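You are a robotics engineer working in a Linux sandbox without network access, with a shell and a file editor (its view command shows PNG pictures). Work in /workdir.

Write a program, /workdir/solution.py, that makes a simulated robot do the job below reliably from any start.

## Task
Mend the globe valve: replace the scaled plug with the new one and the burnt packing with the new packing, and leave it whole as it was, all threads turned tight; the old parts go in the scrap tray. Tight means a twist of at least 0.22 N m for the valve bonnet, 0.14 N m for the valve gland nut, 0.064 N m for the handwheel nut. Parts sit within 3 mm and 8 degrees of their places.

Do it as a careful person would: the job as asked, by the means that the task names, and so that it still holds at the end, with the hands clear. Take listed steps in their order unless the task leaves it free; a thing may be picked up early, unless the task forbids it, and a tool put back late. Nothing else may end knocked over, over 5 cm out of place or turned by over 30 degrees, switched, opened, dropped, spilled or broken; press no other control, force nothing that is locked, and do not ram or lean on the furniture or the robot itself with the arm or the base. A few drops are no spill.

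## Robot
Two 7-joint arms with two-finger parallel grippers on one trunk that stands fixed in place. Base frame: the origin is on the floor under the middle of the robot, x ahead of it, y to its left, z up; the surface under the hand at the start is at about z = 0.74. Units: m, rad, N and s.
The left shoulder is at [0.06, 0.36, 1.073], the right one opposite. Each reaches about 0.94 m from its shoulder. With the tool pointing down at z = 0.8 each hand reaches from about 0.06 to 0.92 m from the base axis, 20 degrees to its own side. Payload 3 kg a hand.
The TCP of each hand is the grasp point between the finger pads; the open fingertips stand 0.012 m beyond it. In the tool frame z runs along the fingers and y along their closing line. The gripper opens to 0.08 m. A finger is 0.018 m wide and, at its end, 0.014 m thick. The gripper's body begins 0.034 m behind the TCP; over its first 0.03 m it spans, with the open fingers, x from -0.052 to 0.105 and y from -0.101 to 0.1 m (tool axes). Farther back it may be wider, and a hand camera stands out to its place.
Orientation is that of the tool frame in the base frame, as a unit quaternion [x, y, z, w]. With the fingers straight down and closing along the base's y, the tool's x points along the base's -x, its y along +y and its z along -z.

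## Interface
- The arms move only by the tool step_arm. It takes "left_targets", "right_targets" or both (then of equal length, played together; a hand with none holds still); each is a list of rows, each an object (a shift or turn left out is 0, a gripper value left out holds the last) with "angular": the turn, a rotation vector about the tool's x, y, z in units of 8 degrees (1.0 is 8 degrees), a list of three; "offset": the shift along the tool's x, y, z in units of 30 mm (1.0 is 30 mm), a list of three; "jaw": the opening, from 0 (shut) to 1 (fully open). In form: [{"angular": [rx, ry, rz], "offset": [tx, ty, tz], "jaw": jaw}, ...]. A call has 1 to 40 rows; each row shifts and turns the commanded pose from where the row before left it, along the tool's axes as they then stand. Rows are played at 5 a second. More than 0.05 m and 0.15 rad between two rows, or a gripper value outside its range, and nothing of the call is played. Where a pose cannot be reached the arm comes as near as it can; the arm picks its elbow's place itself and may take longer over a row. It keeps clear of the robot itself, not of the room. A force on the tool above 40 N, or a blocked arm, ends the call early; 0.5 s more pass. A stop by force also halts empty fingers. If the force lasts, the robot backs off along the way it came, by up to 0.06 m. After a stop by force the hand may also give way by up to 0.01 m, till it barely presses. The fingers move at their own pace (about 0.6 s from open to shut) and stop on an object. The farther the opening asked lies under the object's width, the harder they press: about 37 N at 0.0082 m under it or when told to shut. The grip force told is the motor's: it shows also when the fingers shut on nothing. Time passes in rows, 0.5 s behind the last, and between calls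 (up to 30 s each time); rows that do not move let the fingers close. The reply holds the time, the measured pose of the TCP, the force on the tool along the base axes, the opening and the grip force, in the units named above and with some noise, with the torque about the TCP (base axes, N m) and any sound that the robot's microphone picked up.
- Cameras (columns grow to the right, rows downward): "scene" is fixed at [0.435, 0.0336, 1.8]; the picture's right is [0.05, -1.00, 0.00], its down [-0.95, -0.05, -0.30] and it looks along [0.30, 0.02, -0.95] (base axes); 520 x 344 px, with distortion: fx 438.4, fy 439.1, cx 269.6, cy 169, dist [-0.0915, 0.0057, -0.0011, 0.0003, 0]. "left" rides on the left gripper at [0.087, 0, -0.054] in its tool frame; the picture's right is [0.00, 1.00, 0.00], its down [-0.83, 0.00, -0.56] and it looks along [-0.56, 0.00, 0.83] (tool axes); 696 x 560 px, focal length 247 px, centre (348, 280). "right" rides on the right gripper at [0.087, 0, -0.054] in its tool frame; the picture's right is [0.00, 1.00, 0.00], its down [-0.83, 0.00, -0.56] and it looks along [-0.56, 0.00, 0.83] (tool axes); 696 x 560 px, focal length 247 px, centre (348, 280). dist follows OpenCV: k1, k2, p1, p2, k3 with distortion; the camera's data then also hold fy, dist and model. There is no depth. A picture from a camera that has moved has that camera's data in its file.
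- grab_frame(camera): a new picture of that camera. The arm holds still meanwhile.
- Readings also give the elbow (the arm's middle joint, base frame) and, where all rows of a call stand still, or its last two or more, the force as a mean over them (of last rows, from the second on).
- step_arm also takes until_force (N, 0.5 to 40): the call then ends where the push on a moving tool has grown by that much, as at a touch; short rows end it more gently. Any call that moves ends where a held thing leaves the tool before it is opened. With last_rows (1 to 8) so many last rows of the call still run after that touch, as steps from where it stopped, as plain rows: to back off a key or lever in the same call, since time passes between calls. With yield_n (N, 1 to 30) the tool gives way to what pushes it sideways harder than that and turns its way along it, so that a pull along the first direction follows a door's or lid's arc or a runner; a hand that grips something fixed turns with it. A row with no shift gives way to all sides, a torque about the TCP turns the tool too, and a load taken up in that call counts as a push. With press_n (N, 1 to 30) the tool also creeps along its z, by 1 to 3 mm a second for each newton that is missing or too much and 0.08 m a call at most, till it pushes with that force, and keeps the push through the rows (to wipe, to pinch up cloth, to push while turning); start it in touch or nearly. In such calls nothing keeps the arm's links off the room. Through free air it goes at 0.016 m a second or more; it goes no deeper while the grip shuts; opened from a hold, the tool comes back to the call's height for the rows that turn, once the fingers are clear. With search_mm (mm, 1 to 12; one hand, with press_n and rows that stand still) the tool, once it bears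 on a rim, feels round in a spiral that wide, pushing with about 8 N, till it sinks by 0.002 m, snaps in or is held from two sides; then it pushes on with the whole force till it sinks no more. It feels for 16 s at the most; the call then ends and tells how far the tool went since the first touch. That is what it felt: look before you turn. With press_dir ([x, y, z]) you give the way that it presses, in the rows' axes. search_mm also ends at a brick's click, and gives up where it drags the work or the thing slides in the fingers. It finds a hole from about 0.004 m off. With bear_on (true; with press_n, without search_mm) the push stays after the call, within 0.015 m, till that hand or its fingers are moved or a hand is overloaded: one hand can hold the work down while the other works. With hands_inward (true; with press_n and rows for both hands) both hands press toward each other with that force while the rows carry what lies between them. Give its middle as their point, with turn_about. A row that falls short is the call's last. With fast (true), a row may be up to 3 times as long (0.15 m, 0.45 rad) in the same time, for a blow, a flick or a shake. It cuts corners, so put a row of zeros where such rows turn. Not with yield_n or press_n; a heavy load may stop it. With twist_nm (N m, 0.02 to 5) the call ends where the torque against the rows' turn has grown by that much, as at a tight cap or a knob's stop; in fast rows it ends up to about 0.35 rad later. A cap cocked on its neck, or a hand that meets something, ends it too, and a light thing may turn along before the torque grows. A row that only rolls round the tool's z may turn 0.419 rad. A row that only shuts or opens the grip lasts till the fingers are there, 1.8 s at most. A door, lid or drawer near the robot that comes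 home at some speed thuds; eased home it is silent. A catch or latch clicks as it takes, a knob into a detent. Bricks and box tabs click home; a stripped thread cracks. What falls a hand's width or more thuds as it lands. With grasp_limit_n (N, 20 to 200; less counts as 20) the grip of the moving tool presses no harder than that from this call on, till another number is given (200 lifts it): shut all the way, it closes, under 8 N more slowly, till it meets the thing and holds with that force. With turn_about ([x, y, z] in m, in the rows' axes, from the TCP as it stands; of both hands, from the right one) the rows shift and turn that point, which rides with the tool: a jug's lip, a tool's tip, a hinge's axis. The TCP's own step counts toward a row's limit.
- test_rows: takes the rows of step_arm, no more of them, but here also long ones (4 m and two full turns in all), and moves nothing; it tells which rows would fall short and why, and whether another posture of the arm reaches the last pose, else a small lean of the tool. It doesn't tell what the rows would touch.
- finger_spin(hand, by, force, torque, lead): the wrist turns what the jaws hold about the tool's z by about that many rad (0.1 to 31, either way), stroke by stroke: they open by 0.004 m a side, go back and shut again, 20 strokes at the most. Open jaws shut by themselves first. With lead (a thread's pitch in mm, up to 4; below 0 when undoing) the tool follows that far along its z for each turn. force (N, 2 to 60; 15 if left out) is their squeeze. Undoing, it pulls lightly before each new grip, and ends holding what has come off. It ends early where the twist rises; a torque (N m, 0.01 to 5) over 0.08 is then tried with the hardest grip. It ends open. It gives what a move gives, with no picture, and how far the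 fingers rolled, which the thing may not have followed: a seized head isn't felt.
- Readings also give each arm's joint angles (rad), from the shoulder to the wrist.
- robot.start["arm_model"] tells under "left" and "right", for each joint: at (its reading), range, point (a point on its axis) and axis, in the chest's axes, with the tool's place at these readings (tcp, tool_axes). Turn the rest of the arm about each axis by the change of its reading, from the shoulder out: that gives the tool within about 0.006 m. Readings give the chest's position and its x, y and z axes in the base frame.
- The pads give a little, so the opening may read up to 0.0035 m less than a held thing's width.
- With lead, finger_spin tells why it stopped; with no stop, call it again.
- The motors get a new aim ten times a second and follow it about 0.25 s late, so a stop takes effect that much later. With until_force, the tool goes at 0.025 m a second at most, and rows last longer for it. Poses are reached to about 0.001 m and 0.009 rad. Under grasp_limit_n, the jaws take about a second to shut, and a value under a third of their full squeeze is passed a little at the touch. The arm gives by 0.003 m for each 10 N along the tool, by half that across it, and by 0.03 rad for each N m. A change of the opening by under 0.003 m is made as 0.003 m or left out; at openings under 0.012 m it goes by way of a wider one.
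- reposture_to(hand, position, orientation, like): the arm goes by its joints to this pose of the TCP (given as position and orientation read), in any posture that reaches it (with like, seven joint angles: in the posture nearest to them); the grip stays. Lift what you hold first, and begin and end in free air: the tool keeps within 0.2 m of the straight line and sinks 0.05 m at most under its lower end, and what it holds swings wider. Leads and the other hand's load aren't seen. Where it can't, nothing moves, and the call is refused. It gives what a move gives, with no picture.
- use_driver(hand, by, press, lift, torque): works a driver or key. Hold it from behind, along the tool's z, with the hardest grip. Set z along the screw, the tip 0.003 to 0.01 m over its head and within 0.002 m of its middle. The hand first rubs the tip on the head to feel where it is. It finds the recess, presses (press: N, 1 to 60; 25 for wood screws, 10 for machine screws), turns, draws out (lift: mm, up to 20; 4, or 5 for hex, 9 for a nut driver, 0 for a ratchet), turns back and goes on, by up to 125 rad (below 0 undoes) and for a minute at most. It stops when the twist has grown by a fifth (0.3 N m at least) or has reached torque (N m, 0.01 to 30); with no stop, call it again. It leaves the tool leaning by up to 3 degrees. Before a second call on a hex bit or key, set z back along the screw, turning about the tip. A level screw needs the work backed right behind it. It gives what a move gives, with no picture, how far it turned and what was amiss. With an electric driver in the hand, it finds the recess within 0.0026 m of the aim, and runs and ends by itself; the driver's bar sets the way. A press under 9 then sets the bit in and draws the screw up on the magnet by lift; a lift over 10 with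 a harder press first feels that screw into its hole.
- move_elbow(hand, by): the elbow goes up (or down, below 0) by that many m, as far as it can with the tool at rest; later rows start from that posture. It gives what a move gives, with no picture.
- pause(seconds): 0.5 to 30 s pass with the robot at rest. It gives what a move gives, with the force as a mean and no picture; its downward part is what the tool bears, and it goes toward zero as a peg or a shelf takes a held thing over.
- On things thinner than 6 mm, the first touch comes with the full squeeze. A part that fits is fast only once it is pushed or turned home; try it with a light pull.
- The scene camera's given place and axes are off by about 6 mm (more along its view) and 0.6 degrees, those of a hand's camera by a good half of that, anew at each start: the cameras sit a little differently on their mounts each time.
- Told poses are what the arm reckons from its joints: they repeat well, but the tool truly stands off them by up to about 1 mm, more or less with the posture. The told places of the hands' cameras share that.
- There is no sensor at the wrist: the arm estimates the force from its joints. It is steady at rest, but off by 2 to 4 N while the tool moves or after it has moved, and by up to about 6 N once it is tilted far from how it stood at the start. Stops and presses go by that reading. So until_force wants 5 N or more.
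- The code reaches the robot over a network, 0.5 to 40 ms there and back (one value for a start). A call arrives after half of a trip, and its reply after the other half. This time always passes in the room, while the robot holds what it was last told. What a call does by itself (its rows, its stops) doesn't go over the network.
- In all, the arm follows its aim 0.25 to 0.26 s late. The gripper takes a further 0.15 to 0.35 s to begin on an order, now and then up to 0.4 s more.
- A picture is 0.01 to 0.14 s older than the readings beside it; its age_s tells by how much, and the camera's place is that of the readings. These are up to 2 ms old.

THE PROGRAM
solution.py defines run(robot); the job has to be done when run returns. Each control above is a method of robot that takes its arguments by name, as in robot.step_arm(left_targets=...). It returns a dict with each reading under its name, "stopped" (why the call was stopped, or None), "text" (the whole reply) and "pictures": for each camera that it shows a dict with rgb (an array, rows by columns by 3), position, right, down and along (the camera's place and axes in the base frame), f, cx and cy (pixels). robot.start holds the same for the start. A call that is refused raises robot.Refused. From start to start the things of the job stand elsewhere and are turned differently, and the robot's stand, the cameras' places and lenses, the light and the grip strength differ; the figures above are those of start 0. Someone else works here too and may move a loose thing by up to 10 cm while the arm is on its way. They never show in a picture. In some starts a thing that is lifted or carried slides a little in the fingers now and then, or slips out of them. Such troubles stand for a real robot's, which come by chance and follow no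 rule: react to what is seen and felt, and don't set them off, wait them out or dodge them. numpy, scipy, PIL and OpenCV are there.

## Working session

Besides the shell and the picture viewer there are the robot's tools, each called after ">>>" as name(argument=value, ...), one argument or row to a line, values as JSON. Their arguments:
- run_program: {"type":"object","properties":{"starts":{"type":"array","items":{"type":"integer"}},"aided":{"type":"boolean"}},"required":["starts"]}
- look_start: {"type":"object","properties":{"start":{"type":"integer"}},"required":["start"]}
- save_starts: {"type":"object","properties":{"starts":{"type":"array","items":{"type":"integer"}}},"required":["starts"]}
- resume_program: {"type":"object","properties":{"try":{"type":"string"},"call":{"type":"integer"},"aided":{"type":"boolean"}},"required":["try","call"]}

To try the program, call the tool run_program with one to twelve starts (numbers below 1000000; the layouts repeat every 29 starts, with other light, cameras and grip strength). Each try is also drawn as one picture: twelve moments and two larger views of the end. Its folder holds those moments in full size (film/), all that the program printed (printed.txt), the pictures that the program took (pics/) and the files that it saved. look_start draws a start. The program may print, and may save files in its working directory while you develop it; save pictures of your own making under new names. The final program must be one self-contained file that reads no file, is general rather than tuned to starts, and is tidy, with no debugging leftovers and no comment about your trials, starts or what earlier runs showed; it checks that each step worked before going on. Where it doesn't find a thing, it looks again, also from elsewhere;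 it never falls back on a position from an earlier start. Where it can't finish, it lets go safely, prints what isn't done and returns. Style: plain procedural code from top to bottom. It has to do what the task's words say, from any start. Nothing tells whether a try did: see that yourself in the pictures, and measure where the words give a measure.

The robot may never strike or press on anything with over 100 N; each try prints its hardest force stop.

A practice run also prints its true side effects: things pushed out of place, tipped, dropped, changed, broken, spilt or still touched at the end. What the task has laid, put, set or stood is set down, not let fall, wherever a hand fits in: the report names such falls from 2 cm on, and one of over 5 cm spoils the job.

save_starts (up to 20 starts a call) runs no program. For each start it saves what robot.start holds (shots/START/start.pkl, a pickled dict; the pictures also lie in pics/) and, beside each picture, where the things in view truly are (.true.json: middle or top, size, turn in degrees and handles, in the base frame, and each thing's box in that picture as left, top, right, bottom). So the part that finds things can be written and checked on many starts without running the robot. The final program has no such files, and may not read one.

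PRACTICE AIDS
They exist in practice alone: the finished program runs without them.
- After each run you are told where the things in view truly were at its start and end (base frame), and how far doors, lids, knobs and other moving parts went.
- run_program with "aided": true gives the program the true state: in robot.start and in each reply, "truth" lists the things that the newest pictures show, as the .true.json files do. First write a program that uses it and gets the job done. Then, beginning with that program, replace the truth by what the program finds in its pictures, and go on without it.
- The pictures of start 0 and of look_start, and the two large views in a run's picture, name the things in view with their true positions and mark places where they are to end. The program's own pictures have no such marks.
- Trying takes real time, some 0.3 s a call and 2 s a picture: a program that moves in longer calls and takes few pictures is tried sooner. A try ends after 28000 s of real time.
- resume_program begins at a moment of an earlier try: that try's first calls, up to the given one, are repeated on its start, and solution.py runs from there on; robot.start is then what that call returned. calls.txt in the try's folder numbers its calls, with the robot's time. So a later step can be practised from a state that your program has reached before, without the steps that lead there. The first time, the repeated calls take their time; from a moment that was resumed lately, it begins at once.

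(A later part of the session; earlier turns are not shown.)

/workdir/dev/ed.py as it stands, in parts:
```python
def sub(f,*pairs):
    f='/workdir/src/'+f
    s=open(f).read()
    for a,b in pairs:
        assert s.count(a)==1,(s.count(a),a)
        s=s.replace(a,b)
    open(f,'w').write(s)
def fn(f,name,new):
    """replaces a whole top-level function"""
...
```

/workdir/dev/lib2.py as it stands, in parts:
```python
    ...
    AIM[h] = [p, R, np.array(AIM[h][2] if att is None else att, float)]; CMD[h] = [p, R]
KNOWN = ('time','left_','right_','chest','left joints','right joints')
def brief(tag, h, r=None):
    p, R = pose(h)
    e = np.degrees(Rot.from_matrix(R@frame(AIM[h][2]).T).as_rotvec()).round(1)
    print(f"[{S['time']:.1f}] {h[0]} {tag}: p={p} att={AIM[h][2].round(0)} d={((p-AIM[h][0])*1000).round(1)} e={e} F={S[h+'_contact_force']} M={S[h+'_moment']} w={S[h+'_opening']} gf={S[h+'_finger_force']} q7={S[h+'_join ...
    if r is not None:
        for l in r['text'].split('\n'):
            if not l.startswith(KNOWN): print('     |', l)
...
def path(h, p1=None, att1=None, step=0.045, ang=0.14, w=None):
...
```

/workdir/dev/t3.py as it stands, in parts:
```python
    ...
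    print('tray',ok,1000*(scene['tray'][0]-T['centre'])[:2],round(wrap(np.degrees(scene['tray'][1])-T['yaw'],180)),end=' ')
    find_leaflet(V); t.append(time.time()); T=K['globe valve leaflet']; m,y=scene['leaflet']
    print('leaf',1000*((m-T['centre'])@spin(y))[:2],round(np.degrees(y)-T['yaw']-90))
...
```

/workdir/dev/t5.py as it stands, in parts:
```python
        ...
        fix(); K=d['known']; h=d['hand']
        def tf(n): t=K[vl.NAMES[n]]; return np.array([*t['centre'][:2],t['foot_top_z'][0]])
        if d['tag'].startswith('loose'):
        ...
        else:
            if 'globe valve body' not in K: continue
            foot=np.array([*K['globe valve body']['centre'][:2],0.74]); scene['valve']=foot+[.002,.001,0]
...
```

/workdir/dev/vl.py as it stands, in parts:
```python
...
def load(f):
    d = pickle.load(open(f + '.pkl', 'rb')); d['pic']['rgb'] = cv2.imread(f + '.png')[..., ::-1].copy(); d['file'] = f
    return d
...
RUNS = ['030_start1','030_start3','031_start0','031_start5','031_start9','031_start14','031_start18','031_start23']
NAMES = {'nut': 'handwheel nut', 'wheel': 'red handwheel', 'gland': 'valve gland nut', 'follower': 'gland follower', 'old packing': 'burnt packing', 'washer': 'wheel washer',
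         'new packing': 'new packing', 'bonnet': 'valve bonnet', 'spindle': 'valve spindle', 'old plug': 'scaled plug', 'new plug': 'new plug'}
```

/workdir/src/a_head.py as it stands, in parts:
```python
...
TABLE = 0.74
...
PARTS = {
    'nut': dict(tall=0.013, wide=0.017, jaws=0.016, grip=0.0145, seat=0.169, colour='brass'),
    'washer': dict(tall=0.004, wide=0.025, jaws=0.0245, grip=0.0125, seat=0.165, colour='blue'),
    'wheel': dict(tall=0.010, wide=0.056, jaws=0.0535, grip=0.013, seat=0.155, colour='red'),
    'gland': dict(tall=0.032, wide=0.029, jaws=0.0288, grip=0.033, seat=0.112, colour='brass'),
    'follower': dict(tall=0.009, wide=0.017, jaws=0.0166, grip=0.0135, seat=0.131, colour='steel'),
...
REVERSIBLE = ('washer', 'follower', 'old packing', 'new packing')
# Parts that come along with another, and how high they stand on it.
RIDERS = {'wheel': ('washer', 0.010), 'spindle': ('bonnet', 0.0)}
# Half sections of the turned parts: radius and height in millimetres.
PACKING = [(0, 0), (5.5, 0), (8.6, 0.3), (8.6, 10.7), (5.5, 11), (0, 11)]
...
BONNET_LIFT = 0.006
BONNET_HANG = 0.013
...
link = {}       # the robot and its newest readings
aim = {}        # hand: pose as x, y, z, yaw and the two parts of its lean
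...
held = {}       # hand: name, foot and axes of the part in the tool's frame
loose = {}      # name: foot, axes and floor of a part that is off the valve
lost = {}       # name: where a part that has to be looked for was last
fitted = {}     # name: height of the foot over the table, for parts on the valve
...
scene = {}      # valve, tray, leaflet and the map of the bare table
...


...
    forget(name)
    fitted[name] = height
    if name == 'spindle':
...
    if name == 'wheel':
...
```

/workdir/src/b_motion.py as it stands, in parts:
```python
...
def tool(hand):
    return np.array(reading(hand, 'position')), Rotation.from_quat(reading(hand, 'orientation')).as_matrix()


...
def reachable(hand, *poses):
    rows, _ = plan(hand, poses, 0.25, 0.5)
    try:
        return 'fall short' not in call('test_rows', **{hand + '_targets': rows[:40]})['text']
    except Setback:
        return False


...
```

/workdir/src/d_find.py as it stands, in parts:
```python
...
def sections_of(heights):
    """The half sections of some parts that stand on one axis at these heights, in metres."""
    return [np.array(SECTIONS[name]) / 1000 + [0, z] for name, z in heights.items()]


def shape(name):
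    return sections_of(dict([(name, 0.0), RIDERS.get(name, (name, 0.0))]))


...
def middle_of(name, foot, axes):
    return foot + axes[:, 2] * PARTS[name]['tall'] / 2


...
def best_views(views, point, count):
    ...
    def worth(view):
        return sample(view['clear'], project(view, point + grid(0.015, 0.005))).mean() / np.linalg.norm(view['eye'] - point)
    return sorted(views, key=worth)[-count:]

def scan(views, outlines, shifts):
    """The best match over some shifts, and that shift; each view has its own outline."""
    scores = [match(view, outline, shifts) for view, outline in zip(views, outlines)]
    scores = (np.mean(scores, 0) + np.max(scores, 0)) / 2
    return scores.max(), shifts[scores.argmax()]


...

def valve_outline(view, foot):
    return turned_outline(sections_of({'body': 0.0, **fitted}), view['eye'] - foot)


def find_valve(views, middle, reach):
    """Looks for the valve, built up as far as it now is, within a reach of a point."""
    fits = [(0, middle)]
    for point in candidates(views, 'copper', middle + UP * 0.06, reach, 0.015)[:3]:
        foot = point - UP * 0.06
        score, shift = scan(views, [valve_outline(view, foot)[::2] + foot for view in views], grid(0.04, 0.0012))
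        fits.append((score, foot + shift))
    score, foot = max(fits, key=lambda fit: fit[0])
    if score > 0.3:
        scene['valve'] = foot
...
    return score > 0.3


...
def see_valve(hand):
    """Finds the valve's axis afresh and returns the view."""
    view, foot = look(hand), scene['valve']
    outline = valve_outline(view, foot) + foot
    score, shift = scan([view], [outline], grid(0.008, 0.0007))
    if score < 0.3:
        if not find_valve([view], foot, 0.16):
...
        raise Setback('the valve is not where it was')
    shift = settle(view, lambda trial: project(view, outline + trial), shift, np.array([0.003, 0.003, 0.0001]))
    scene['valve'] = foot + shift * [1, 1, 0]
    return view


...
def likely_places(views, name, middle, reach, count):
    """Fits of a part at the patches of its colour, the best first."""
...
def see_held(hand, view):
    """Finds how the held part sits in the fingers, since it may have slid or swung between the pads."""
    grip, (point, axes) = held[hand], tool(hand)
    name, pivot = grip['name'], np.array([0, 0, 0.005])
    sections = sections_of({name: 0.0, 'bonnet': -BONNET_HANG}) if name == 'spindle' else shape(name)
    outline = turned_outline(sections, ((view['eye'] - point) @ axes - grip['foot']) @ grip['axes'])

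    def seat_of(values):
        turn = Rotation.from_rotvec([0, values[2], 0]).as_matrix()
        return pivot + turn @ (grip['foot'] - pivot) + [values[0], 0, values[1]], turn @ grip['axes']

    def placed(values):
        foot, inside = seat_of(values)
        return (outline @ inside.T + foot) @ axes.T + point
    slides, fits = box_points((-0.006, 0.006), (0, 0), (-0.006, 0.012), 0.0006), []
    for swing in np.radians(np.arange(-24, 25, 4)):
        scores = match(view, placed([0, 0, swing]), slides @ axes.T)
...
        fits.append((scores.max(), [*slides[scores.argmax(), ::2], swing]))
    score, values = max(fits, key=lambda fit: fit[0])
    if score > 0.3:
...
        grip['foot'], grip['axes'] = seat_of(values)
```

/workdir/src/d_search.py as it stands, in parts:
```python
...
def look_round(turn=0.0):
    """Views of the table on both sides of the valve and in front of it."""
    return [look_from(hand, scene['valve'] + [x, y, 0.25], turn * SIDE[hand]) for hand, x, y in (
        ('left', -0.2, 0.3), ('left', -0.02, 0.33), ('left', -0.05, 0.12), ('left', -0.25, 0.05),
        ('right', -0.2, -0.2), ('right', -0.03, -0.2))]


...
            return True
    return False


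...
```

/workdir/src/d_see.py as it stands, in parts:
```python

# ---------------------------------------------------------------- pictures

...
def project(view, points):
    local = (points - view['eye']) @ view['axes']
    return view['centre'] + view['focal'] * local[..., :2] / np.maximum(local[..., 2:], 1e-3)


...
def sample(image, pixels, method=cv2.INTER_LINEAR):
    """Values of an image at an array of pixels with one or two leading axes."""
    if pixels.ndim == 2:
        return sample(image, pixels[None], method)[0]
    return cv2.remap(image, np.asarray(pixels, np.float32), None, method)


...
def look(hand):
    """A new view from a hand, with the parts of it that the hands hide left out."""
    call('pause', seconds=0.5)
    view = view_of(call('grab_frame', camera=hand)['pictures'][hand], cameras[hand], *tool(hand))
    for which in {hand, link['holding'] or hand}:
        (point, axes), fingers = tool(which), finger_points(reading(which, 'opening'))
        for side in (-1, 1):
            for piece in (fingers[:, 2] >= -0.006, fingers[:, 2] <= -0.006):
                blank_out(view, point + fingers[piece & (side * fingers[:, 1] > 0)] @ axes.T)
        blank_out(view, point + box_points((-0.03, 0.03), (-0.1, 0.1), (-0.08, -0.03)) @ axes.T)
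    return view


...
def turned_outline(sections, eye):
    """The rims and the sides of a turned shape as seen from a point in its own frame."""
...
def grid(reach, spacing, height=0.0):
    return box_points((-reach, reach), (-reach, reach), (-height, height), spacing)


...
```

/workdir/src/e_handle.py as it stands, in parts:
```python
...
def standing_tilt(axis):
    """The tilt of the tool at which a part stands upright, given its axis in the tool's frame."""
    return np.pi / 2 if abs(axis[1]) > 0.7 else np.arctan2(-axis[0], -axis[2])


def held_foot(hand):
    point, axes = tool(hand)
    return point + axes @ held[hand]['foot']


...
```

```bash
            point = link['shoulder'][hand] + [ahead, aside * SIDE[hand], -0.03]
            travel(hand, make_pose(point, 0.0), 0.08)
            if hand in cameras or calibrate(hand):
                views.append(look(hand))
        if len(views) == 2 and find_valve(views, np.array([0.65, 0, TABLE]), 0.35):
            lost.pop('valve', None)
            return
    raise Setback('the valve is not to be seen')


def search_tray():
    for turn in (0.0, 0.4):
        if find_tray(look_round(turn), scene['valve'], 0.55):
            lost.pop('tray', None)
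            return
    raise Setback('the scrap tray is not to be seen')


def search_on_valve(name):
    """Looks from two sides whether a part is on the valve, and notes its height there."""
    hand = valve_hands()[0]
    for turn in (0.0, -0.7):
        view = over_valve(hand, SPINDLE_TIP + 0.03, bearing(hand, scene['valve']) + turn * SIDE[hand], 0.08)
        height = height_on_valve(view, name)
        if height is not None:
            note_fitted(name, height)
            return True
    return False


def search_in(views, name, middle, reach):
    """Takes a close look at each place where some views may show a part."""
    for score, point, _, _ in likely_places(views, name, middle, reach, 8)[:4]:
        if score > 0.25 and see_loose(look_at(point), name, point):
            return True
    return False


def search(name):
    """Looks for something that is lost: on the valve, round where it was last, then all over the table."""
    if name in ('valve', 'tray'):
        return search_valve() if name == 'valve' else search_tray()
    last = lost[name]
    found = (np.linalg.norm((last - scene['valve'])[:2]) < 0.03 and search_on_valve(name)
             or see_loose(look_at(last), name, last)
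             or any(search_in(look_round(turn), name, scene['valve'], 0.55) for turn in (0.0, 0.4)))
    if not found:
        print(f'The {name} is nowhere to be seen.')
        del lost[name]


def survey():
    """Finds the valve, the tray, the leaflet, the bare parts of the table and the two spares."""
    search_valve()
    views = look_round()
    find_valve(best_views(views, scene['valve'] + UP * 0.1, 3), scene['valve'], 0.05)
    map_table(views)
    find_leaflet(views)
    if not find_tray(views, scene['valve'], 0.55):
        search_tray()
    for name in ('new plug', 'new packing'):
        if not search_in(views, name, scene['valve'], 0.55) and not search_in(look_round(0.4), name, scene['valve'], 0.55):
            raise Setback(f'the {name} is not to be seen')
E
cat > src/f_valve.py <<'E'


# ---------------------------------------------------------------- work on the valve

def on_axis(height):
    return scene['valve'] + UP * height


def valve_top():
    return max([z + PARTS[name]['tall'] for name, z in fitted.items()] + [BODY_TOP])


def valve_hands():
    """The hands that reach the valve with the tool upright, the right one first."""
    hands = [hand for hand in ('right', 'left') if distance(hand, scene['valve']) < REACH - 0.005]
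    return hands or [min(SIDE, key=lambda hand: distance(hand, scene['valve']))]


def over_valve(hand, height, yaw, opening):
    """Brings the hand over the valve, finds the valve's axis afresh and returns the view."""
    pose = make_pose(on_axis(height), yaw)
    if np.linalg.norm(aim[hand][:2] - pose[:2]) < 0.01 and np.hypot(*aim[hand][4:]) < 0.1:
        glide(hand, at_height(aim[hand], pose[2]))
        glide(hand, pose, opening)
    else:
        travel(hand, pose, opening)
    return see_valve(hand)


def hold_wheel(hand):
    """Grips the handwheel from the side, so that the spindle cannot turn."""
    yaw = -SIDE[hand] * np.radians(80)
    pose = make_pose(on_axis(0.158) - 0.003 * heading(yaw), yaw, np.radians(84))
    above = shifted(pose, UP * 0.05 - 0.03 * heading(yaw))
    travel(hand, at_height(above, TRAVEL + 0.06), 0.08)
    glide(hand, above)
    see_valve(hand)
    pose[:3] = on_axis(0.158) - 0.003 * heading(yaw)
    glide(hand, shifted(pose, UP * 0.02))
    link['holding'] = hand
    if feel(hand, pose, force=10, step=0.004):
        raise Setback('something is in the way of the hand that holds the wheel')
    if abs(set_jaws(hand, 0) - PARTS['wheel']['jaws']) > 0.004:
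        raise Setback('the wheel is not in the fingers')


def release_wheel():
    hand = link['holding']
    if hand:
        go_home(OTHER[hand])
        set_jaws(hand, 0.08)
        link['holding'] = None
        glide(hand, shifted(aim[hand], UP * 0.03 - 0.07 * heading(aim[hand][3])))
        go_home(hand)


def stroke_ends(hand):
    """The smallest and the greatest yaw that the wrist's last joint allows here."""
    now = reading(hand, 'joint angles')[6]
    low, high = link['roll range'][hand]
    return sorted(aim[hand][3] + SIDE[hand] * (angle - now) for angle in (low + 0.3, high - 0.3))


def roll_poses(hand, start, end, height, climb):
    return [make_pose(on_axis(height + climb * k), start + (end - start) * k) for k in (0, 1)]


def orbit_poses(hand, start, end, height, climb):
    """The tilted hand circles the bonnet's neck, with the spindle between its palm and its camera."""
    poses = []
    for k in np.linspace(0, 1, int(np.ceil(abs(end - start) / 0.26)) + 1):
        toward = start + (end - start) * k
        point = on_axis(height + climb * k) - 0.003 * heading(toward)
        poses.append(make_pose(point, toward - SIDE[hand] * np.pi, np.radians(38), toward))
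    return poses


def unscrew(hand, name, poses_for, start, end):
    """Turns a part, stroke by stroke, till it follows a light pull. It ends in the fingers."""
    (turns, pitch), size, share = THREADS[name], PARTS[name], (end - start) / TURN
    shut, wide = jaw_row(0), jaw_row(size['jaws'] + 0.012)
    set_jaws(hand, 0)
    for stroke in range(int(2.2 * turns / share)):
        if abs(reading(hand, 'opening') - size['jaws']) > 0.0035:
            raise Setback(f'the fingers are not on the {name}')
        climb = np.clip(size['seat'] + turns * pitch - fitted[name], 0, pitch * share)
        poses = poses_for(hand, start, end, fitted[name] + size['grip'], climb)
        move(hand, *poses[1:], turn=0.4 if stroke else 0.2, fast=True)
        fitted[name] += climb
        if fitted[name] > size['seat'] + 0.85 * turns * pitch:
            move(hand, shifted(poses[-1], UP * 0.0045), step=0.0023, after=[{}, {}])
            if tool(hand)[0][2] - poses[-1][2] > 0.003:
                return
            move(hand, poses[-1])
        back = poses_for(hand, end, start, fitted[name] + size['grip'], 0)
        move(hand, *back[1:], turn=0.42, before=[wide], after=[shut], fast=True)
    raise Setback(f'the {name} does not come off its thread')


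def descend_on(hand, name, yaw):
    """Brings the open fingers down round a part on the valve."""
    height = max(fitted[name] + PARTS[name]['grip'], LOWEST_OVER_SPINDLE if 'spindle' in fitted else 0.0)
    over_valve(hand, valve_top() + 0.03, bearing(hand, scene['valve']), clearing(name))
    if abs(yaw - aim[hand][3]) > 0.3:
        glide(hand, make_pose(aim[hand][:3], yaw))
    glide(hand, make_pose(on_axis(height + 0.012), yaw))
    if feel(hand, make_pose(on_axis(height), yaw), force=8, step=0.004):
        if aim[hand][2] > on_axis(height)[2] + 0.002:
            lose(name, scene['valve'])
            raise Setback(f'something is in the way of the fingers at the {name}')


def draw_off(hand):
    """Lifts the held part straight up till it is clear of the valve; one that sticks is lowered back."""
    name, start = held[hand]['name'], aim[hand]
    lift = on_axis(valve_top() + 0.008 + 0.025 * (name == 'spindle'))[2] - held_foot(hand)[2]
    try:
        if feel(hand, shifted(start, UP * max(lift, 0.005)), force=14, step=0.005):
            play(hand, [{}, {}])
            raise Caught(f'the {name} is caught on the valve')
    except Setback:
        held.pop(hand, None)
        lose(name, scene['valve'])
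        feel(hand, at_height(aim[hand], start[2]), step=0.003)
        set_jaws(hand, clearing(name))
        raise


def unscrew_from_above(hand, name):
    yaw = mid_yaw(hand, scene['valve']) - 2.3
    descend_on(hand, name, yaw)
    unscrew(hand, name, roll_poses, yaw, stroke_ends(hand)[1])
    close_on(hand, name, tool(hand)[0] - UP * PARTS[name]['grip'], np.eye(3))
    draw_off(hand)


def lift_off(hand, name):
    descend_on(hand, name, bearing(hand, scene['valve']))
    close_on(hand, name, on_axis(fitted[name]), np.eye(3))
    draw_off(hand)


def unscrew_bonnet():
    """Undoes the bonnet and leaves it resting on its thread."""
    hand = valve_hands()[0]
    height, ahead = fitted['bonnet'] + PARTS['bonnet']['grip'], bearing(hand, scene['valve'])
    over_valve(hand, SPINDLE_TIP + 0.03, ahead, 0.046)
    rise(hand)
    untwist(hand, 0.3)
    while True:
        start, end = sorted([ahead + SIDE[hand] * scene['orbit'], ahead - SIDE[hand] * np.radians(10)])
        poses = orbit_poses(hand, start, end, height, 0)
        behind = shifted(poses[0], -0.04 * heading(start) + UP * 0.01)
        scene['orbit'] = max(scene['orbit'] - 0.2, 0.8)
        if scene['orbit'] == 0.8 or reachable(hand, at_height(behind, TRAVEL), behind, *poses):
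            break
    travel(hand, behind)
    glide(hand, shifted(poses[0], -0.012 * heading(start)))
    try:
        if feel(hand, poses[0], force=8, step=0.004):
            raise Setback('something is in the way of the fingers at the bonnet')
        unscrew(hand, 'bonnet', orbit_poses, start, end)
        feel(hand, shifted(aim[hand], -UP * 0.008))
    finally:
        set_jaws(hand, 0.046)
        glide(hand, shifted(aim[hand], (UP * 0.01 - 0.065 * axes_of(aim[hand])[:, 2] * [1, 1, 0])))
    for name in fitted.keys() & {'bonnet', 'old packing'}:
        fitted[name] = PARTS[name]['seat'] + BONNET_LIFT


def lower_onto(hand, rest, mouth, yaw):
    """Lowers the held part onto the valve till its foot is at the rest height; it stays in the fingers."""
    name = held[hand]['name']
    travel(hand, carrying_pose(hand, on_axis(mouth + 0.025), bearing(hand, scene['valve'])))
    see_held(hand, see_valve(hand))
    if abs(standing_tilt(held[hand]['axes'][:, 2])) > 0.12:
        raise Setback(f'the {name} has swung in the fingers')
    goal = carrying_pose(hand, on_axis(rest - 0.003), yaw)
    if 'spindle' in fitted:
        goal[2] = max(goal[2], on_axis(LOWEST_OVER_SPINDLE)[2])
    if abs(yaw - aim[hand][3]) > 0.6:
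        glide(hand, at_height(goal, aim[hand][2]))
    glide(hand, carrying_pose(hand, on_axis(mouth + 0.006), yaw))
    for nudge in range(12):
        aside = 0.0008 * np.sqrt(nudge) * heading(yaw + 2.4 * nudge)
        if nudge:
            move(hand, shifted(aim[hand], UP * 0.003), at_height(shifted(goal, aside), aim[hand][2] + 0.003))
        if not feel(hand, shifted(goal, aside), step=0.003) or held_foot(hand)[2] < on_axis(rest + 0.003)[2]:
            return
    raise Setback(f'the {name} does not go onto the valve')


def screw_down(hand, name, turns, pitch):
    """Runs the held part down its thread to a little short of its seat."""
    start, end, size = stroke_ends(hand)[0], aim[hand][3], PARTS[name]
    share, height = (end - start) / TURN, held_foot(hand)[2] - TABLE - 0.0008
    shut, wide = jaw_row(0), jaw_row(size['jaws'] + 0.012)
    move(hand, *[carrying_pose(hand, on_axis(height - pitch * share * k), end - share * TURN * k)
                 for k in np.linspace(0, 1, 15)[1:]], turn=0.4, fast=True)
    del held[hand]
    done = share
    while True:
        fitted[name] = size['seat'] + pitch * (turns - done)
        share = min(share, turns - 0.15 - done)
        if share < 0.01:
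            break
        first, last = roll_poses(hand, end, end - share * TURN, fitted[name] + size['grip'] - 0.0005, -pitch * share)
        move(hand, first, turn=0.42, before=[wide], after=[shut], fast=True)
        move(hand, last, turn=0.4, fast=True)
        done += share
    move(hand, make_pose(aim[hand][:3], (start + end) / 2), turn=0.42, before=[wide], fast=True)


def tighten(hand, name, torque):
    """Twists a part on till it stands still under the torque."""
    for _ in range(5):
        text = call('finger_spin', hand=hand, by=7, force=30, torque=torque, lead=1000 * THREADS[name][1])['text']
        adopt_measured(hand)
        rolled = re.search(r'fingers rolled: *(-?[\d.]+)', text)
        if 'torque asked' in text and rolled and abs(float(rolled[1])) < 0.1:
            return
        move(hand, at_height(aim[hand], on_axis(PARTS[name]['seat'] + PARTS[name]['grip'])[2]))
    raise Setback(f'the {name} does not get tight')


def square_spindle():
    """Turns the spindle's square in line with the valve by pinching it between the flat pads."""
    hand = valve_hands()[0]
    ahead = bearing(hand, scene['valve'])
    see_valve_yaw([over_valve(hand, SPINDLE_TIP + 0.03, ahead, 0.022)])
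    yaw = ahead + wrap(scene['valve yaw'] - ahead, np.pi / 2)
    glide(hand, make_pose(on_axis(SPINDLE_TIP + 0.016), yaw))
    if feel(hand, make_pose(on_axis(0.1695), yaw), force=8, step=0.005):
        raise Setback('something is in the way of the fingers at the spindle')
    for twist in (0.5, -0.5, 0.25):
        if set_jaws(hand, 0) < 0.0083:
            move(hand, make_pose(on_axis(0.1695), yaw), after=[jaw_row(0.022)])
            return
        move(hand, make_pose(on_axis(0.1695), yaw + twist), before=[jaw_row(0.022)])
    raise Setback('the square of the spindle does not line up')
E
cat > src/g_job.py <<'E'


# ---------------------------------------------------------------- the job

def take_off(hand, name):
    """Gets a part off the valve and into a hand."""
    if name == 'nut':
        hold_wheel(OTHER[hand])
    try:
        if name in THREADS:
            unscrew_from_above(hand, name)
        else:
            lift_off(hand, name)
    except Caught:
        if name == 'spindle' and search_on_valve(name):
            unscrew_bonnet()
        raise
    release_wheel()


def remove(name):
    if name in fitted:
        hand = valve_hands()[0]
        take_off(hand, name)
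        set_down(hand, free_spot([hand]))


def scrap(name, end):
    """Takes an old part off the valve and sets it down in one end of the tray."""
    carriers = [hand for hand in ('right', 'left') if distance(hand, scene['tray'][0]) < REACH - 0.02]
    carriers = carriers or [min(SIDE, key=lambda hand: distance(hand, scene['tray'][0]))]
    if name in fitted:
        hand = ([hand for hand in valve_hands() if hand in carriers] + valve_hands())[0]
        take_off(hand, name)
        if hand not in carriers:
            set_down(hand, free_spot(SIDE))
    if name in loose and not scrapped(name):
        hand = fetch(name, carriers, upright=False)
    if not held:
        return
    middle = scene['tray'][0]
    yaw = bearing(hand, middle)
    travel(hand, make_pose(middle + UP * 0.23 - 0.03 * heading(yaw), yaw))
    view = look(hand)
    if not find_tray([view], middle, 0.16):
        lost['tray'] = middle
        raise Setback('the tray is not where it was')
    middle, yaw = scene['tray']
    set_down(hand, np.array([*(middle + 0.02 * end * heading(yaw))[:2], FLOORS['tray']]), view)
    if not scrapped(name):
        raise Setback(f'the {name} is not in the tray')


def scrapped(name):
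    return name in loose and in_tray(middle_of(name, loose[name]['foot'], loose[name]['axes']))


def check_seated(name, rest):
    """Looks whether a part has gone home on the valve; one that stands too high is taken off again."""
    lose(name, scene['valve'])
    if not search_on_valve(name):
        raise Setback(f'the {name} is not on the valve')
    if fitted[name] > rest + 0.003:
        remove(name)
        raise Setback(f'the {name} did not go home')
    note_fitted(name, rest)


def refit(name, mouth):
    """Puts a part on the valve that needs no turning."""
    rest = rest_height(name)
    if name not in fitted:
        hand = fetch(name, valve_hands())
        yaw = bearing(hand, scene['valve'])
        if name == 'wheel':
            spokes = DOWN @ held[hand]['axes'][:, 0]
            yaw += wrap(scene['valve yaw'] - np.arctan2(spokes[1], spokes[0]) - yaw, np.pi / 2)
        lower_onto(hand, rest, mouth, yaw)
        let_go(hand)
        note_fitted(name, rest)
    check_seated(name, rest)


def screw_on(name, turns, torque):
    """Puts a nut on its thread, runs it down and tightens it."""
    hand, seat = valve_hands()[0], PARTS[name]['seat']
    rest = rest_height(name) + THREADS[name][0] * THREADS[name][1]
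    if name not in fitted:
        fetch(name, [hand])
    if name == 'nut':
        hold_wheel(OTHER[hand])
    if name in fitted:
        descend_on(hand, name, mid_yaw(hand, scene['valve']))
    else:
        lower_onto(hand, rest, SPINDLE_TIP, mid_yaw(hand, scene['valve']) + 2.3)
        screw_down(hand, name, turns, (rest - seat) / turns)
    tighten(hand, name, torque)
    fitted.update({part: PARTS[part]['seat'] for part in fitted})
    release_wheel()
    check_seated(name, seat)


def persist(task, step, *arguments):
    """Carries out one step of the job, and begins it again after a setback."""
    for attempt in range(6):
        try:
            if attempt:
                make_safe()
            for name in sorted(lost, key=lambda name: name != 'valve'):
                search(name)
            return step(*arguments)
        except Setback as setback:
            print(f'Setback while trying to {task}: {setback}.')
    raise Setback(f'could not {task}')


STEPS = [
    ('find the valve and its spares', survey),
    ('take off the handwheel nut', remove, 'nut'),
    ('take off the handwheel', remove, 'wheel'),
    ('take off the gland nut', remove, 'gland'),
    ('take off the gland follower', remove, 'follower'),
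    ('undo the bonnet', unscrew_bonnet),
    ('scrap the burnt packing', scrap, 'old packing', 1),
    ('lift out the bonnet and the spindle', remove, 'spindle'),
    ('scrap the scaled plug', scrap, 'old plug', -1),
    ('fit the new plug', refit, 'new plug', BODY_TOP),
    ('fit the spindle and the bonnet', refit, 'spindle', 0.118),
    ('fit the new packing', refit, 'new packing', SPINDLE_TIP),
    ('fit the gland follower', refit, 'follower', SPINDLE_TIP),
    ('tighten the gland nut and, through it, the bonnet', screw_on, 'gland', 8, 0.33),
    ('line up the spindle', square_spindle),
    ('fit the handwheel', refit, 'wheel', SPINDLE_TIP),
    ('fit the washer', refit, 'washer', SPINDLE_TIP),
    ('tighten the handwheel nut', screw_on, 'nut', 6, 0.13),
]


def withdraw():
    """Lets go of everything and takes both hands away."""
    for _ in range(3):
        try:
            make_safe()
            for hand in SIDE:
                go_home(hand)
            return
        except Setback as setback:
            print(f'Setback while drawing back: {setback}.')


def run(robot):
    start = robot.start
    chest, chest_axes = np.array(start['chest position']), np.array(start['chest axes'])
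    for store in (link, aim, command, held, loose, lost, fitted, cameras, scene):
        store.clear()
    link.update(robot=robot, readings=start, home=set(SIDE), holding=None)
    link['shoulder'] = {hand: chest + start['arm_model'][hand]['point'][0] @ chest_axes for hand in SIDE}
    link['roll range'] = {hand: start['arm_model'][hand]['range'][6] for hand in SIDE}
    for hand in SIDE:
        aim[hand] = np.zeros(6)
        adopt_measured(hand)
    fitted.update({name: part['seat'] for name, part in PARTS.items() if 'new' not in name})
    scene.update({'blocked': {}, 'orbit': np.radians(100), 'valve yaw': 0.0})
    for index, step in enumerate(STEPS):
        try:
            persist(*step)
        except Setback:
            print('Not done: ' + '; '.join(task for task, *_ in STEPS[index:]) + '.')
            break
    else:
        missing = [name for name in ('old packing', 'old plug') if not scrapped(name)]
        print(f'Not done: put the {" and the ".join(missing)} in the tray.' if missing else 'The valve is mended.')
    withdraw()
E
python - <<'E'
import sys; sys.path.insert(0,'/workdir/dev')
from ed import *
sub('a_head.py',("import cv2\n","import re\n\nimport cv2\n"),("BONNET_LIFT =","BODY_TOP = 0.082\nBONNET_LIFT ="),
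('''class Slip(Setback):
    """A part left the fingers."""
''','''class Caught(Setback):
    """A part would not come off the valve."""


# ---------------------------------------------------------------- where the parts are

def forget(name):
    for store in (loose, lost, fitted):
        store.pop(name, None)
    if name in RIDERS:
        fitted.pop(RIDERS[name][0], None)


def lose(name, last):
    """Notes that a part has to be looked for, and where it was last."""
    forget(name)
    lost[name] = np.array([*last[:2], TABLE])


def rest_height(name):
    """Where a part belongs now; those on the bonnet stand higher till it is screwed home."""
    raised = name in ('old packing', 'new packing', 'follower', 'gland') and 'bonnet' in fitted
    return PARTS[name]['seat'] + (fitted['bonnet'] - PARTS['bonnet']['seat'] if raised else 0.0)


def note_fitted(name, height):
    forget(name)
    fitted[name] = height
    if name == 'spindle':
        fitted['bonnet'] = height - PARTS['spindle']['seat'] + PARTS['bonnet']['seat'] + BONNET_LIFT
    if name == 'wheel':
        fitted['washer'] = height + RIDERS['wheel'][1]
'''))
sub('b_motion.py',("""    if hand in held and reading(hand, 'opening') < 0.4 * PARTS[held[hand]['name']]['jaws']:
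        adopt_measured(hand)
        name = held.pop(hand)['name']
        loose[name] = {'foot': np.array([*aim[hand][:2], TABLE]), 'axes': np.eye(3), 'lost': True}
        raise Slip(f'the {name} slipped out of the fingers')
""","""    if hand in held and reading(hand, 'opening') < 0.85 * held[hand]['width']:
        adopt_measured(hand)
        name = held.pop(hand)['name']
        lose(name, aim[hand])
        raise Setback(f'the {name} slipped in the fingers')
"""),
("""    rise(hand)
    glide(hand, at_height(pose, max""","""    rise(hand)
    untwist(hand)
    glide(hand, at_height(pose, max"""),
("def travel(",'''def untwist(hand, limit=0.55):
    """Brings an elbow that has wandered sideways back over the line from the shoulder to the hand."""
    joints = np.array(reading(hand, 'joint angles'))
    if abs(joints[2]) > limit and hand not in held and np.hypot(*aim[hand][4:]) < 0.7:
        glide(hand, at_height(aim[hand], max(aim[hand][2], TRAVEL + 0.06)))
        joints[[0, 2, 4]] = -SIDE[hand] * bearing(hand, aim[hand]), 0, 0
        try:
            call('reposture_to', hand=hand, position=aim[hand][:3].tolist(), like=joints.tolist(),
                 orientation=Rotation.from_matrix(axes_of(aim[hand])).as_quat().tolist())
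        except Setback as setback:
            print(f'The {hand} arm keeps its posture: {setback}.')
        adopt_measured(hand)


def travel('''))
fn('b_motion.py','go_home','''def go_home(hand):
    """Takes a hand out of the other's way; with a part in it, it stays low over the table."""
    if hand not in link['home'] and hand != link['holding']:
        rise(hand)
        if hand in held:
            glide(hand, make_pose(scene['valve'] + [-0.17, 0.22 * SIDE[hand], 0.23], 0.0))
        else:
            untwist(hand)
            glide(hand, at_height(aim[hand], max(aim[hand][2], TRAVEL + 0.06)))
            glide(hand, make_pose(link['shoulder'][hand] + [0.36, 0.04 * SIDE[hand], 0.03], 0.0))
        link['home'].add(hand)
''')
sub('c_room.py',("UP, 0.082, 0.025","UP, BODY_TOP, 0.025"))
sub('d_see.py',("""    cameras[hand] = camera
    return scores.max() > 0.6""","""    if scores.max() > 0.6:
        cameras[hand] = camera
    return hand in cameras"""))
sub('e_handle.py',("def set_down(hand, spot):","def set_down(hand, spot, view=None):"),("""    rise(hand)
    see_held(hand, look(hand))
""","""    see_held(hand, view or look(hand))
"""),("def grasp_point(name, yaw, tilt):","def grasp_point(name, yaw):"),("make_pose(grasp_point(name, yaw, tilt)","make_pose(grasp_point(name, yaw)"),("> grasp_point(name, yaw, tilt)","> grasp_point(name, yaw)"))
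sub('d_find.py',("        scene['valve yaw'] = valve_yaw(views)\n","        see_valve_yaw(views)\n"),("def valve_yaw(views):","def see_valve_yaw(views):"),
("""    return fit_rigid(views, outline, scene['valve'], grid(0.002, 0.001), np.radians(np.arange(-90, 90)))[2]
""","""    score, _, yaw = fit_rigid(views, outline, scene['valve'], grid(0.002, 0.001), np.radians(np.arange(-90, 90)))
    if score > 0.3:
        scene['valve yaw'] = yaw
"""),
("            scene['valve seen'] = False\n","            lost['valve'] = foot\n"),
("    if score < 0.4:\n        return False","    if score < enough:\n        return False"),
("    fit = fit_loose([view], name, near, 0.014)\n    if fit[0] < 0.5:","    fit, enough = fit_loose([view], name, near, 0.014), 0.33 if PARTS[name]['tall'] > 0.04 else 0.5\n    if fit[0] < enough + 0.1:"),
("""    loose[name] = {'foot': foot, 'axes': axes, 'floor': floor}
    lost.pop(name, None)
""","""    forget(name)
    loose[name] = {'foot': foot, 'axes': axes, 'floor': floor}
"""),
("""        scores = match(view, placed([0, 0, swing]), slides @ axes.T) - 20 * np.abs(slides[:, 0]) - 0.2 * abs(swing)
""","""        scores = match(view, placed([0, 0, swing]), slides @ axes.T)
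        scores -= 0.07 * (np.abs(slides[:, 0]) > 0.0001) + 0.04 * (swing != 0)
"""),
("""        values = settle(view, lambda trial: project(view, placed(trial)), values, np.array([0.0005, 0.003, 0.03]))
""","""        spread = np.array([0.0002, 0.003, 0.5 * PARTS[name]['tall']])
        values = settle(view, lambda trial: project(view, placed(trial)), values, spread)
"""),
("""    fits = []
    for point in points[gap(points, name) > 0.002][:count] if len(points) else []:
        fits.append(fit_loose(best_views(views, point, 2), name, point, 0.01 + PARTS[name]['tall'] / 6))
""","""    points = [point for point in points[:60] if gap(point[None], name)[0] > 0.002
              and min(distance(hand, point) for hand in SIDE) < 0.95]
    fits = [fit_loose(best_views(views, point, 2), name, point, 0.01 + PARTS[name]['tall'] / 6)
            for point in points[:count]]
"""))
fn('d_find.py','height_on_valve','''def height_on_valve(view, name):
    """The height at which the view shows a part on the valve, or None. The spindle is known by its bonnet."""
    valve, rest, fits = scene['valve'], rest_height(name), [(0.3, None)]
    shown, offset = ('bonnet', PARTS['bonnet']['seat'] + BONNET_LIFT - rest) if name == 'spindle' else (name, 0.0)
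    others = sections_of({'body': 0.0, **fitted})
    for z in np.arange(rest - 0.003, min(rest + 0.05, SPINDLE_TIP + 0.004), 0.0007):
        outline = turned_outline(sections_of({shown: z + offset}), view['eye'] - valve)
        outline = unhidden(others, outline, view['eye'] - valve) + valve
        if len(outline):
            fits.append((scan([view], [outline], grid(0.0015, 0.0005))[0] * tint(view, shown, outline, valve, UP), z))
    return max(fits, key=lambda fit: fit[0])[1]
''')
E
cat > dev/build.sh <<'E'
cd /workdir/src
F="a_head.py b_motion.py c_room.py d_see.py d_find.py d_search.py e_handle.py f_valve.py g_job.py"
case "$1" in
dev) cat $F z_dev.py > ../solution.py;;
final) cat $F > ../solution.py;;
esac
python /workdir/dev/lint.py
E
cat > dev/lint.py <<'E'
import ast,builtins,symtable
src=open('/workdir/solution.py').read(); t=symtable.symtable(src,'s','exec')
G={s.get_name() for s in t.get_symbols() if s.is_assigned() or s.is_imported() or s.is_namespace()}; used=set()
def walk(b):
    for s in b.get_symbols():
        if s.is_global() and s.is_referenced():
            used.add(s.get_name())
            if s.get_name() not in G and not hasattr(builtins,s.get_name()): print('undefined',s.get_name(),'in',b.get_name())
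        elif b is not t and s.is_local() and not s.is_referenced() and s.get_name() not in('_','.0') and not any(s.get_name() in c.get_identifiers() for c in b.get_children()): print('unused local',s.get_name(),'in',b.get_name())
    for c in b.get_children(): walk(c)
walk(t); print('unused',G-used-{'run'})
body=src.split('# ---- development')[0]
print('lines',body.count('\n'),'long',[i+1 for i,l in enumerate(body.split('\n')) if len(l)>120])
E
rm src/d_truth.py; sh dev/build.sh final
```

```text
unused local spacing in box_points
unused local skip in gap
unused local spacing in dashes
unused local rim in find_tray
unused local shifts in find_tray
unused local yaws in find_tray
unused local headings in stances
unused local turn in look_round
unused local slacks in placing_tilts
unused local nearest in plan_grasp
unused local hand in roll_poses
unused local start in roll_poses
unused local end in roll_poses
unused local height in roll_poses
unused local climb in roll_poses
unused local height in screw_down
unused local chest in run
unused local chest_axes in run
unused {'back_project'}
lines 1601 long [640, 958]
```

```bash
cd /workdir; python - <<'E'
import sys; sys.path.insert(0,'/workdir/dev')
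from ed import *
sub('a_head.py',("""# Parts that come along with another, and how high they stand on it.
RIDERS = {'wheel': ('washer', 0.010), 'spindle': ('bonnet', 0.0)}
""",""))
fn('a_head.py','forget','''def standing(name, height):
    """The heights on the valve of a part and of one that comes along with it."""
    riders = {'wheel': {'washer': height + PARTS['wheel']['tall']},
              'spindle': {'bonnet': height - PARTS['spindle']['seat'] + PARTS['bonnet']['seat'] + BONNET_LIFT}}
    return {name: height, **riders.get(name, {})}


def forget(name):
    loose.pop(name, None)
    lost.pop(name, None)
    for part in standing(name, 0.0):
        fitted.pop(part, None)
''')
fn('a_head.py','note_fitted','''def note_fitted(name, height):
    forget(name)
    fitted.update(standing(name, height))
''')
fn('d_see.py','back_project','')
fn('d_find.py','shape','''def shape(name, bonnet_at=0.0):
    """The sections of a part that is off the valve; the spindle keeps its bonnet."""
    return sections_of({name: 0.0, 'bonnet': bonnet_at} if name == 'spindle' else {name: 0.0})
''')
fn('d_find.py','valve_outline','''def fit_valve(views, foot, shifts):
    """The best match and shift of the valve as it is built up now, or with a lost part still on it; and the outline."""
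    fits = []
    for extra in [{}] + [standing(name, rest_height(name)) for name in lost if name in PARTS]:
        sections = sections_of({'body': 0.0, **fitted, **extra})
        outlines = [turned_outline(sections, view['eye'] - foot) + foot for view in views]
        fits.append((*scan(views, [outline[::2] for outline in outlines], shifts), outlines[0]))
    return max(fits, key=lambda fit: fit[0])
''')
sub('d_find.py',("""        score, shift = scan(views, [valve_outline(view, foot)[::2] + foot for view in views], grid(0.04, 0.0012))
""","""        score, shift, _ = fit_valve(views, foot, grid(0.04, 0.0012))
"""),
("""    outline = valve_outline(view, foot) + foot
    score, shift = scan([view], [outline], grid(0.008, 0.0007))
""","""    score, shift, outline = fit_valve([view], foot, grid(0.008, 0.0007))
"""),
("""    sections = sections_of({name: 0.0, 'bonnet': -BONNET_HANG}) if name == 'spindle' else shape(name)
    outline = turned_outline(sections, ((""","""    outline = turned_outline(shape(name, -BONNET_HANG), (("""),
("""    shown, offset = ('bonnet', PARTS['bonnet']['seat'] + BONNET_LIFT - rest) if name == 'spindle' else (name, 0.0)
""","""    shown = 'bonnet' if name == 'spindle' else name
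"""),("{shown: z + offset}","{shown: standing(name, z)[shown]}"),
("""        return sample(view['clear'], project(view, point + grid(0.015, 0.005))).mean() / np.linalg.norm(view['eye'] - point)
""","""        clear = sample(view['clear'], project(view, point + grid(0.015, 0.005)))
        return clear.mean() / np.linalg.norm(view['eye'] - point)
"""))
sub('d_search.py',("""        if not search_in(views, name, scene['valve'], 0.55) and not search_in(look_round(0.4), name, scene['valve'], 0.55):
""","""        if not search_in(views, name) and not search_in(look_round(0.4), name):
"""),("def search_in(views, name, middle, reach):","def search_in(views, name):"),("likely_places(views, name, middle, reach, 8)","likely_places(views, name, scene['valve'], 0.55, 8)"),
("search_in(look_round(turn), name, scene['valve'], 0.55)","search_in(look_round(turn), name)"))
s=open('dev/lint.py').read()
s=s.replace("        elif b is not t","        elif 0 and b is not t"); open('dev/lint.py','w').write(s)
E
cat > src/z_dev.py <<'E'


# ---- development hooks
import builtins, pickle, time, json, os, traceback, functools
np.set_printoptions(precision=4, suppress=True, linewidth=220)
LOG = open('log.txt', 'a')
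def log(*a): builtins.print(*a, file=LOG, flush=True)
def print(*a): log('!!', *a); builtins.print(str(a[0])[-90:])
KNOWN, COUNT, DEPTH, LAST = {}, [0], [0], {}
CFG = json.load(open('/workdir/dev/cfg.json'))
NAMES = {'nut': 'handwheel nut', 'wheel': 'red handwheel', 'gland': 'valve gland nut', 'follower': 'gland follower', 'old packing': 'burnt packing', 'washer': 'wheel washer',
         'new packing': 'new packing', 'bonnet': 'valve bonnet', 'spindle': 'valve spindle', 'old plug': 'scaled plug', 'new plug': 'new plug'}
_call = call
def call(control, **a):
    if COUNT[0] == 0:
        for t in link['robot'].start.get('truth', []): KNOWN[t['name']] = t
    try: r = _call(control, **a)
    except Setback as e: log('   refused', e); raise
    COUNT[0] += 1
    for t in r.get('truth', []): KNOWN[t['name']] = t
    ind = ' ' * DEPTH[0]
    if control == 'test_rows':
        if 'fall short' in r['text']: log(ind, f'#{COUNT[0]} test', r['text'][:150])
        return r
    if control == 'pause': return r
    h = a.get('hand') or a.get('camera') or ('left' if 'left_targets' in a else 'right')
    if control == 'grab_frame':
        pic = r['pictures'][h]; n = f'p{COUNT[0]:04d}'
        cv2.imwrite(n + '.png', pic['rgb'][..., ::-1])
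        st = {k: v for k, v in link['readings'].items() if k not in ('pictures', 'text', 'arm_model', 'truth')}
        tag = ' '.join(f.name for f in traceback.extract_stack()[-12:-1] if f.name not in ('g', 'persist', 'run', 'look'))
        pickle.dump(dict(pic={k: v for k, v in pic.items() if k != 'rgb'}, state=st, hand=h, tag=tag, known=dict(KNOWN), held=held, loose=loose, fitted=fitted, lost=lost, settled=True,
                         holding=link['holding'], shoulder=link['shoulder'], cameras=cameras, scene={k: v for k, v in scene.items() if k != 'bare'}), open(n + '.pkl', 'wb'))
        log(ind, f'#{COUNT[0]} pic {h}')
        return r
    p, R = tool(h)
    o = {k: v for k, v in a.items() if 'targets' not in k and k not in ('hand', 'fast', 'position', 'orientation', 'like')}
    rows = a.get(h + '_targets', []); q = r[h + '_joint angles']
    log(ind, f"#{COUNT[0]} [{r['time']:.0f}] {h[0]} {control[:4]} n={len(rows)} {o or ''} p={p} yaw={np.degrees(aim[h][3]):.0f} t={np.degrees(np.hypot(*aim[h][4:])):.0f} d={((p-aim[h][:3])*1000).round(1)} F={r[h+'_contact_force']} Mz={r[h+'_moment'][2]} w={r[h+'_opening']} q3={q[2]:.1f} q7={q[6]:.1f}")
    for l in r['text'].split('\n'):
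        if not l.startswith(('time', 'left_', 'right_', 'chest', 'left joints', 'right joints', 'stops so far')): log(ind, '     |', l.replace("the force on the tool changed by as much as was asked; the commanded pose now lies on the row's line, as far along as the tool got", 'touch'))
    return r
def traced(f):
    @functools.wraps(f)
    def g(*a, **k):
        log(' ' * DEPTH[0] + '>', f.__name__, *[x for x in a if isinstance(x, (str, float, int))], f"t={link['readings']['time']:.0f}")
        DEPTH[0] += 1
        try: return f(*a, **k)
        except Setback as e: log(' ' * DEPTH[0] + '< Setback', f.__name__, e); raise
        finally: DEPTH[0] -= 1
    return g
for _n in 'survey hold_wheel release_wheel unscrew unscrew_bonnet unscrew_from_above lift_off draw_off set_down fetch pick_up lower_onto screw_down tighten square_spindle search search_in search_on_valve make_safe'.split():
    globals()[_n] = traced(globals()[_n])
def watch(name, report):
    f = globals()[name]
    def g(*a, **k):
        r = f(*a, **k)
        try: report(r, *a, **k)
        except Exception as e: log('   (report)', name, repr(e))
        return r
    globals()[name] = g
def mm(v): return (1000 * np.array(v)).round(1)
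def off(name, foot, axes):
    t = KNOWN.get(NAMES[name])
    return '-' if not t else f"err={mm(middle_of(name, foot, axes) - t['centre'])} tilt={np.degrees(np.arccos(np.clip(axes[2, 2], -1, 1))):.0f}/{t['tilt']}"
watch('fit_loose', lambda r, v, n, *a: LAST.setdefault('loose', []).append(round(float(r[0]), 2)))
watch('fit_valve', lambda r, *a: LAST.update(valve=r[0]))
watch('fit_rigid', lambda r, *a: LAST.update(rigid=r[0]))
watch('see_loose', lambda r, v, n, near: log('@L', n, r, LAST.pop('loose', [])[-5:], *((off(n, loose[n]['foot'], loose[n]['axes']), loose[n]['floor']) if r else ())))
watch('likely_places', lambda r, v, n, *a: len(v) > 1 and (LAST.pop('loose', 0), log('@P', n, [(round(float(f[0]), 2), *f[1][:2].round(3).tolist(), int(np.degrees(f[2]))) for f in r[:4]])))
watch('see_valve', lambda r, h: log('@V', round(LAST['valve'], 2), scene['valve'][:2], mm(scene['valve'] - KNOWN['globe valve body']['centre'])[:2] if KNOWN else ''))
watch('see_valve_yaw', lambda r, v: log('@Y', round(LAST['rigid'], 2), round(np.degrees(scene['valve yaw'])), KNOWN.get('globe valve body', {}).get('yaw', -90) + 90))
watch('find_tray', lambda r, *a: log('@T', r, scene['tray'], KNOWN.get('scrap tray', {}).get('centre')))
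watch('find_leaflet', lambda r, *a: log('@F', round(LAST['rigid'], 2), scene.get('leaflet'), KNOWN.get('globe valve leaflet', {}).get('centre')))
watch('height_on_valve', lambda r, v, n: log('@H', n, r and mm(r - rest_height(n)), LAST.get('height'), KNOWN and r and mm(r + TABLE - KNOWN[NAMES[n]]['foot_top_z'][0])))
watch('see_held', lambda r, h, v: log('@G', held[h]['name'], mm(held[h]['foot']), round(np.degrees(standing_tilt(held[h]['axes'][:, 2])), 1), off(held[h]['name'], held_foot(h), tool(h)[1] @ held[h]['axes'])))
_persist = persist
STEP = [0]
STORES = ('aim', 'command', 'held', 'loose', 'lost', 'fitted', 'scene', 'cameras', 'KNOWN')
def persist(task, step, *a):
    STEP[0] += 1
    res = CFG.get('resume')
    if res:
        k = CFG['step']
        if STEP[0] < k: return
        if STEP[0] == k:
            st = pickle.load(open(f'/workdir/runs/{res}/state{k}.pkl', 'rb'))
            for n in STORES: globals()[n].clear(); globals()[n].update(st[n])
            link.update(st['link']); COUNT[0] = st['count']
    if STEP[0] > CFG.get('last', 99) or STEP[0] in CFG.get('skip', []): return
    st = {n: globals()[n] for n in STORES}
    st.update(link={k: v for k, v in link.items() if k not in ('robot', 'readings')}, count=COUNT[0])
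    pickle.dump(st, open(f'state{STEP[0]}.pkl', 'wb'))
    log(f"=== step {STEP[0]} {task} call={COUNT[0]} t={link['readings']['time']:.0f}")
    return _persist(task, step, *a)
if CFG.get('extra'): exec(open('/workdir/dev/' + CFG['extra']).read())
_run = run
def run(robot):
    if 'arm_model' not in robot.start:
        s0 = pickle.load(open('/workdir/shots/0/start.pkl', 'rb'))
        robot.start['arm_model'] = s0['arm_model']
    try: _run(robot)
    except Exception: log('Error', traceback.format_exc()); builtins.print(traceback.format_exc()[-150:])
    for n, t in KNOWN.items():
        if 'centre' in t: log('END', n, t['centre'], t.get('yaw'), t.get('tilt'))
E
echo '{}' > dev/cfg.json; sh dev/build.sh dev
```

```text
unused {'os', 'time'}
lines 1605 long []
```

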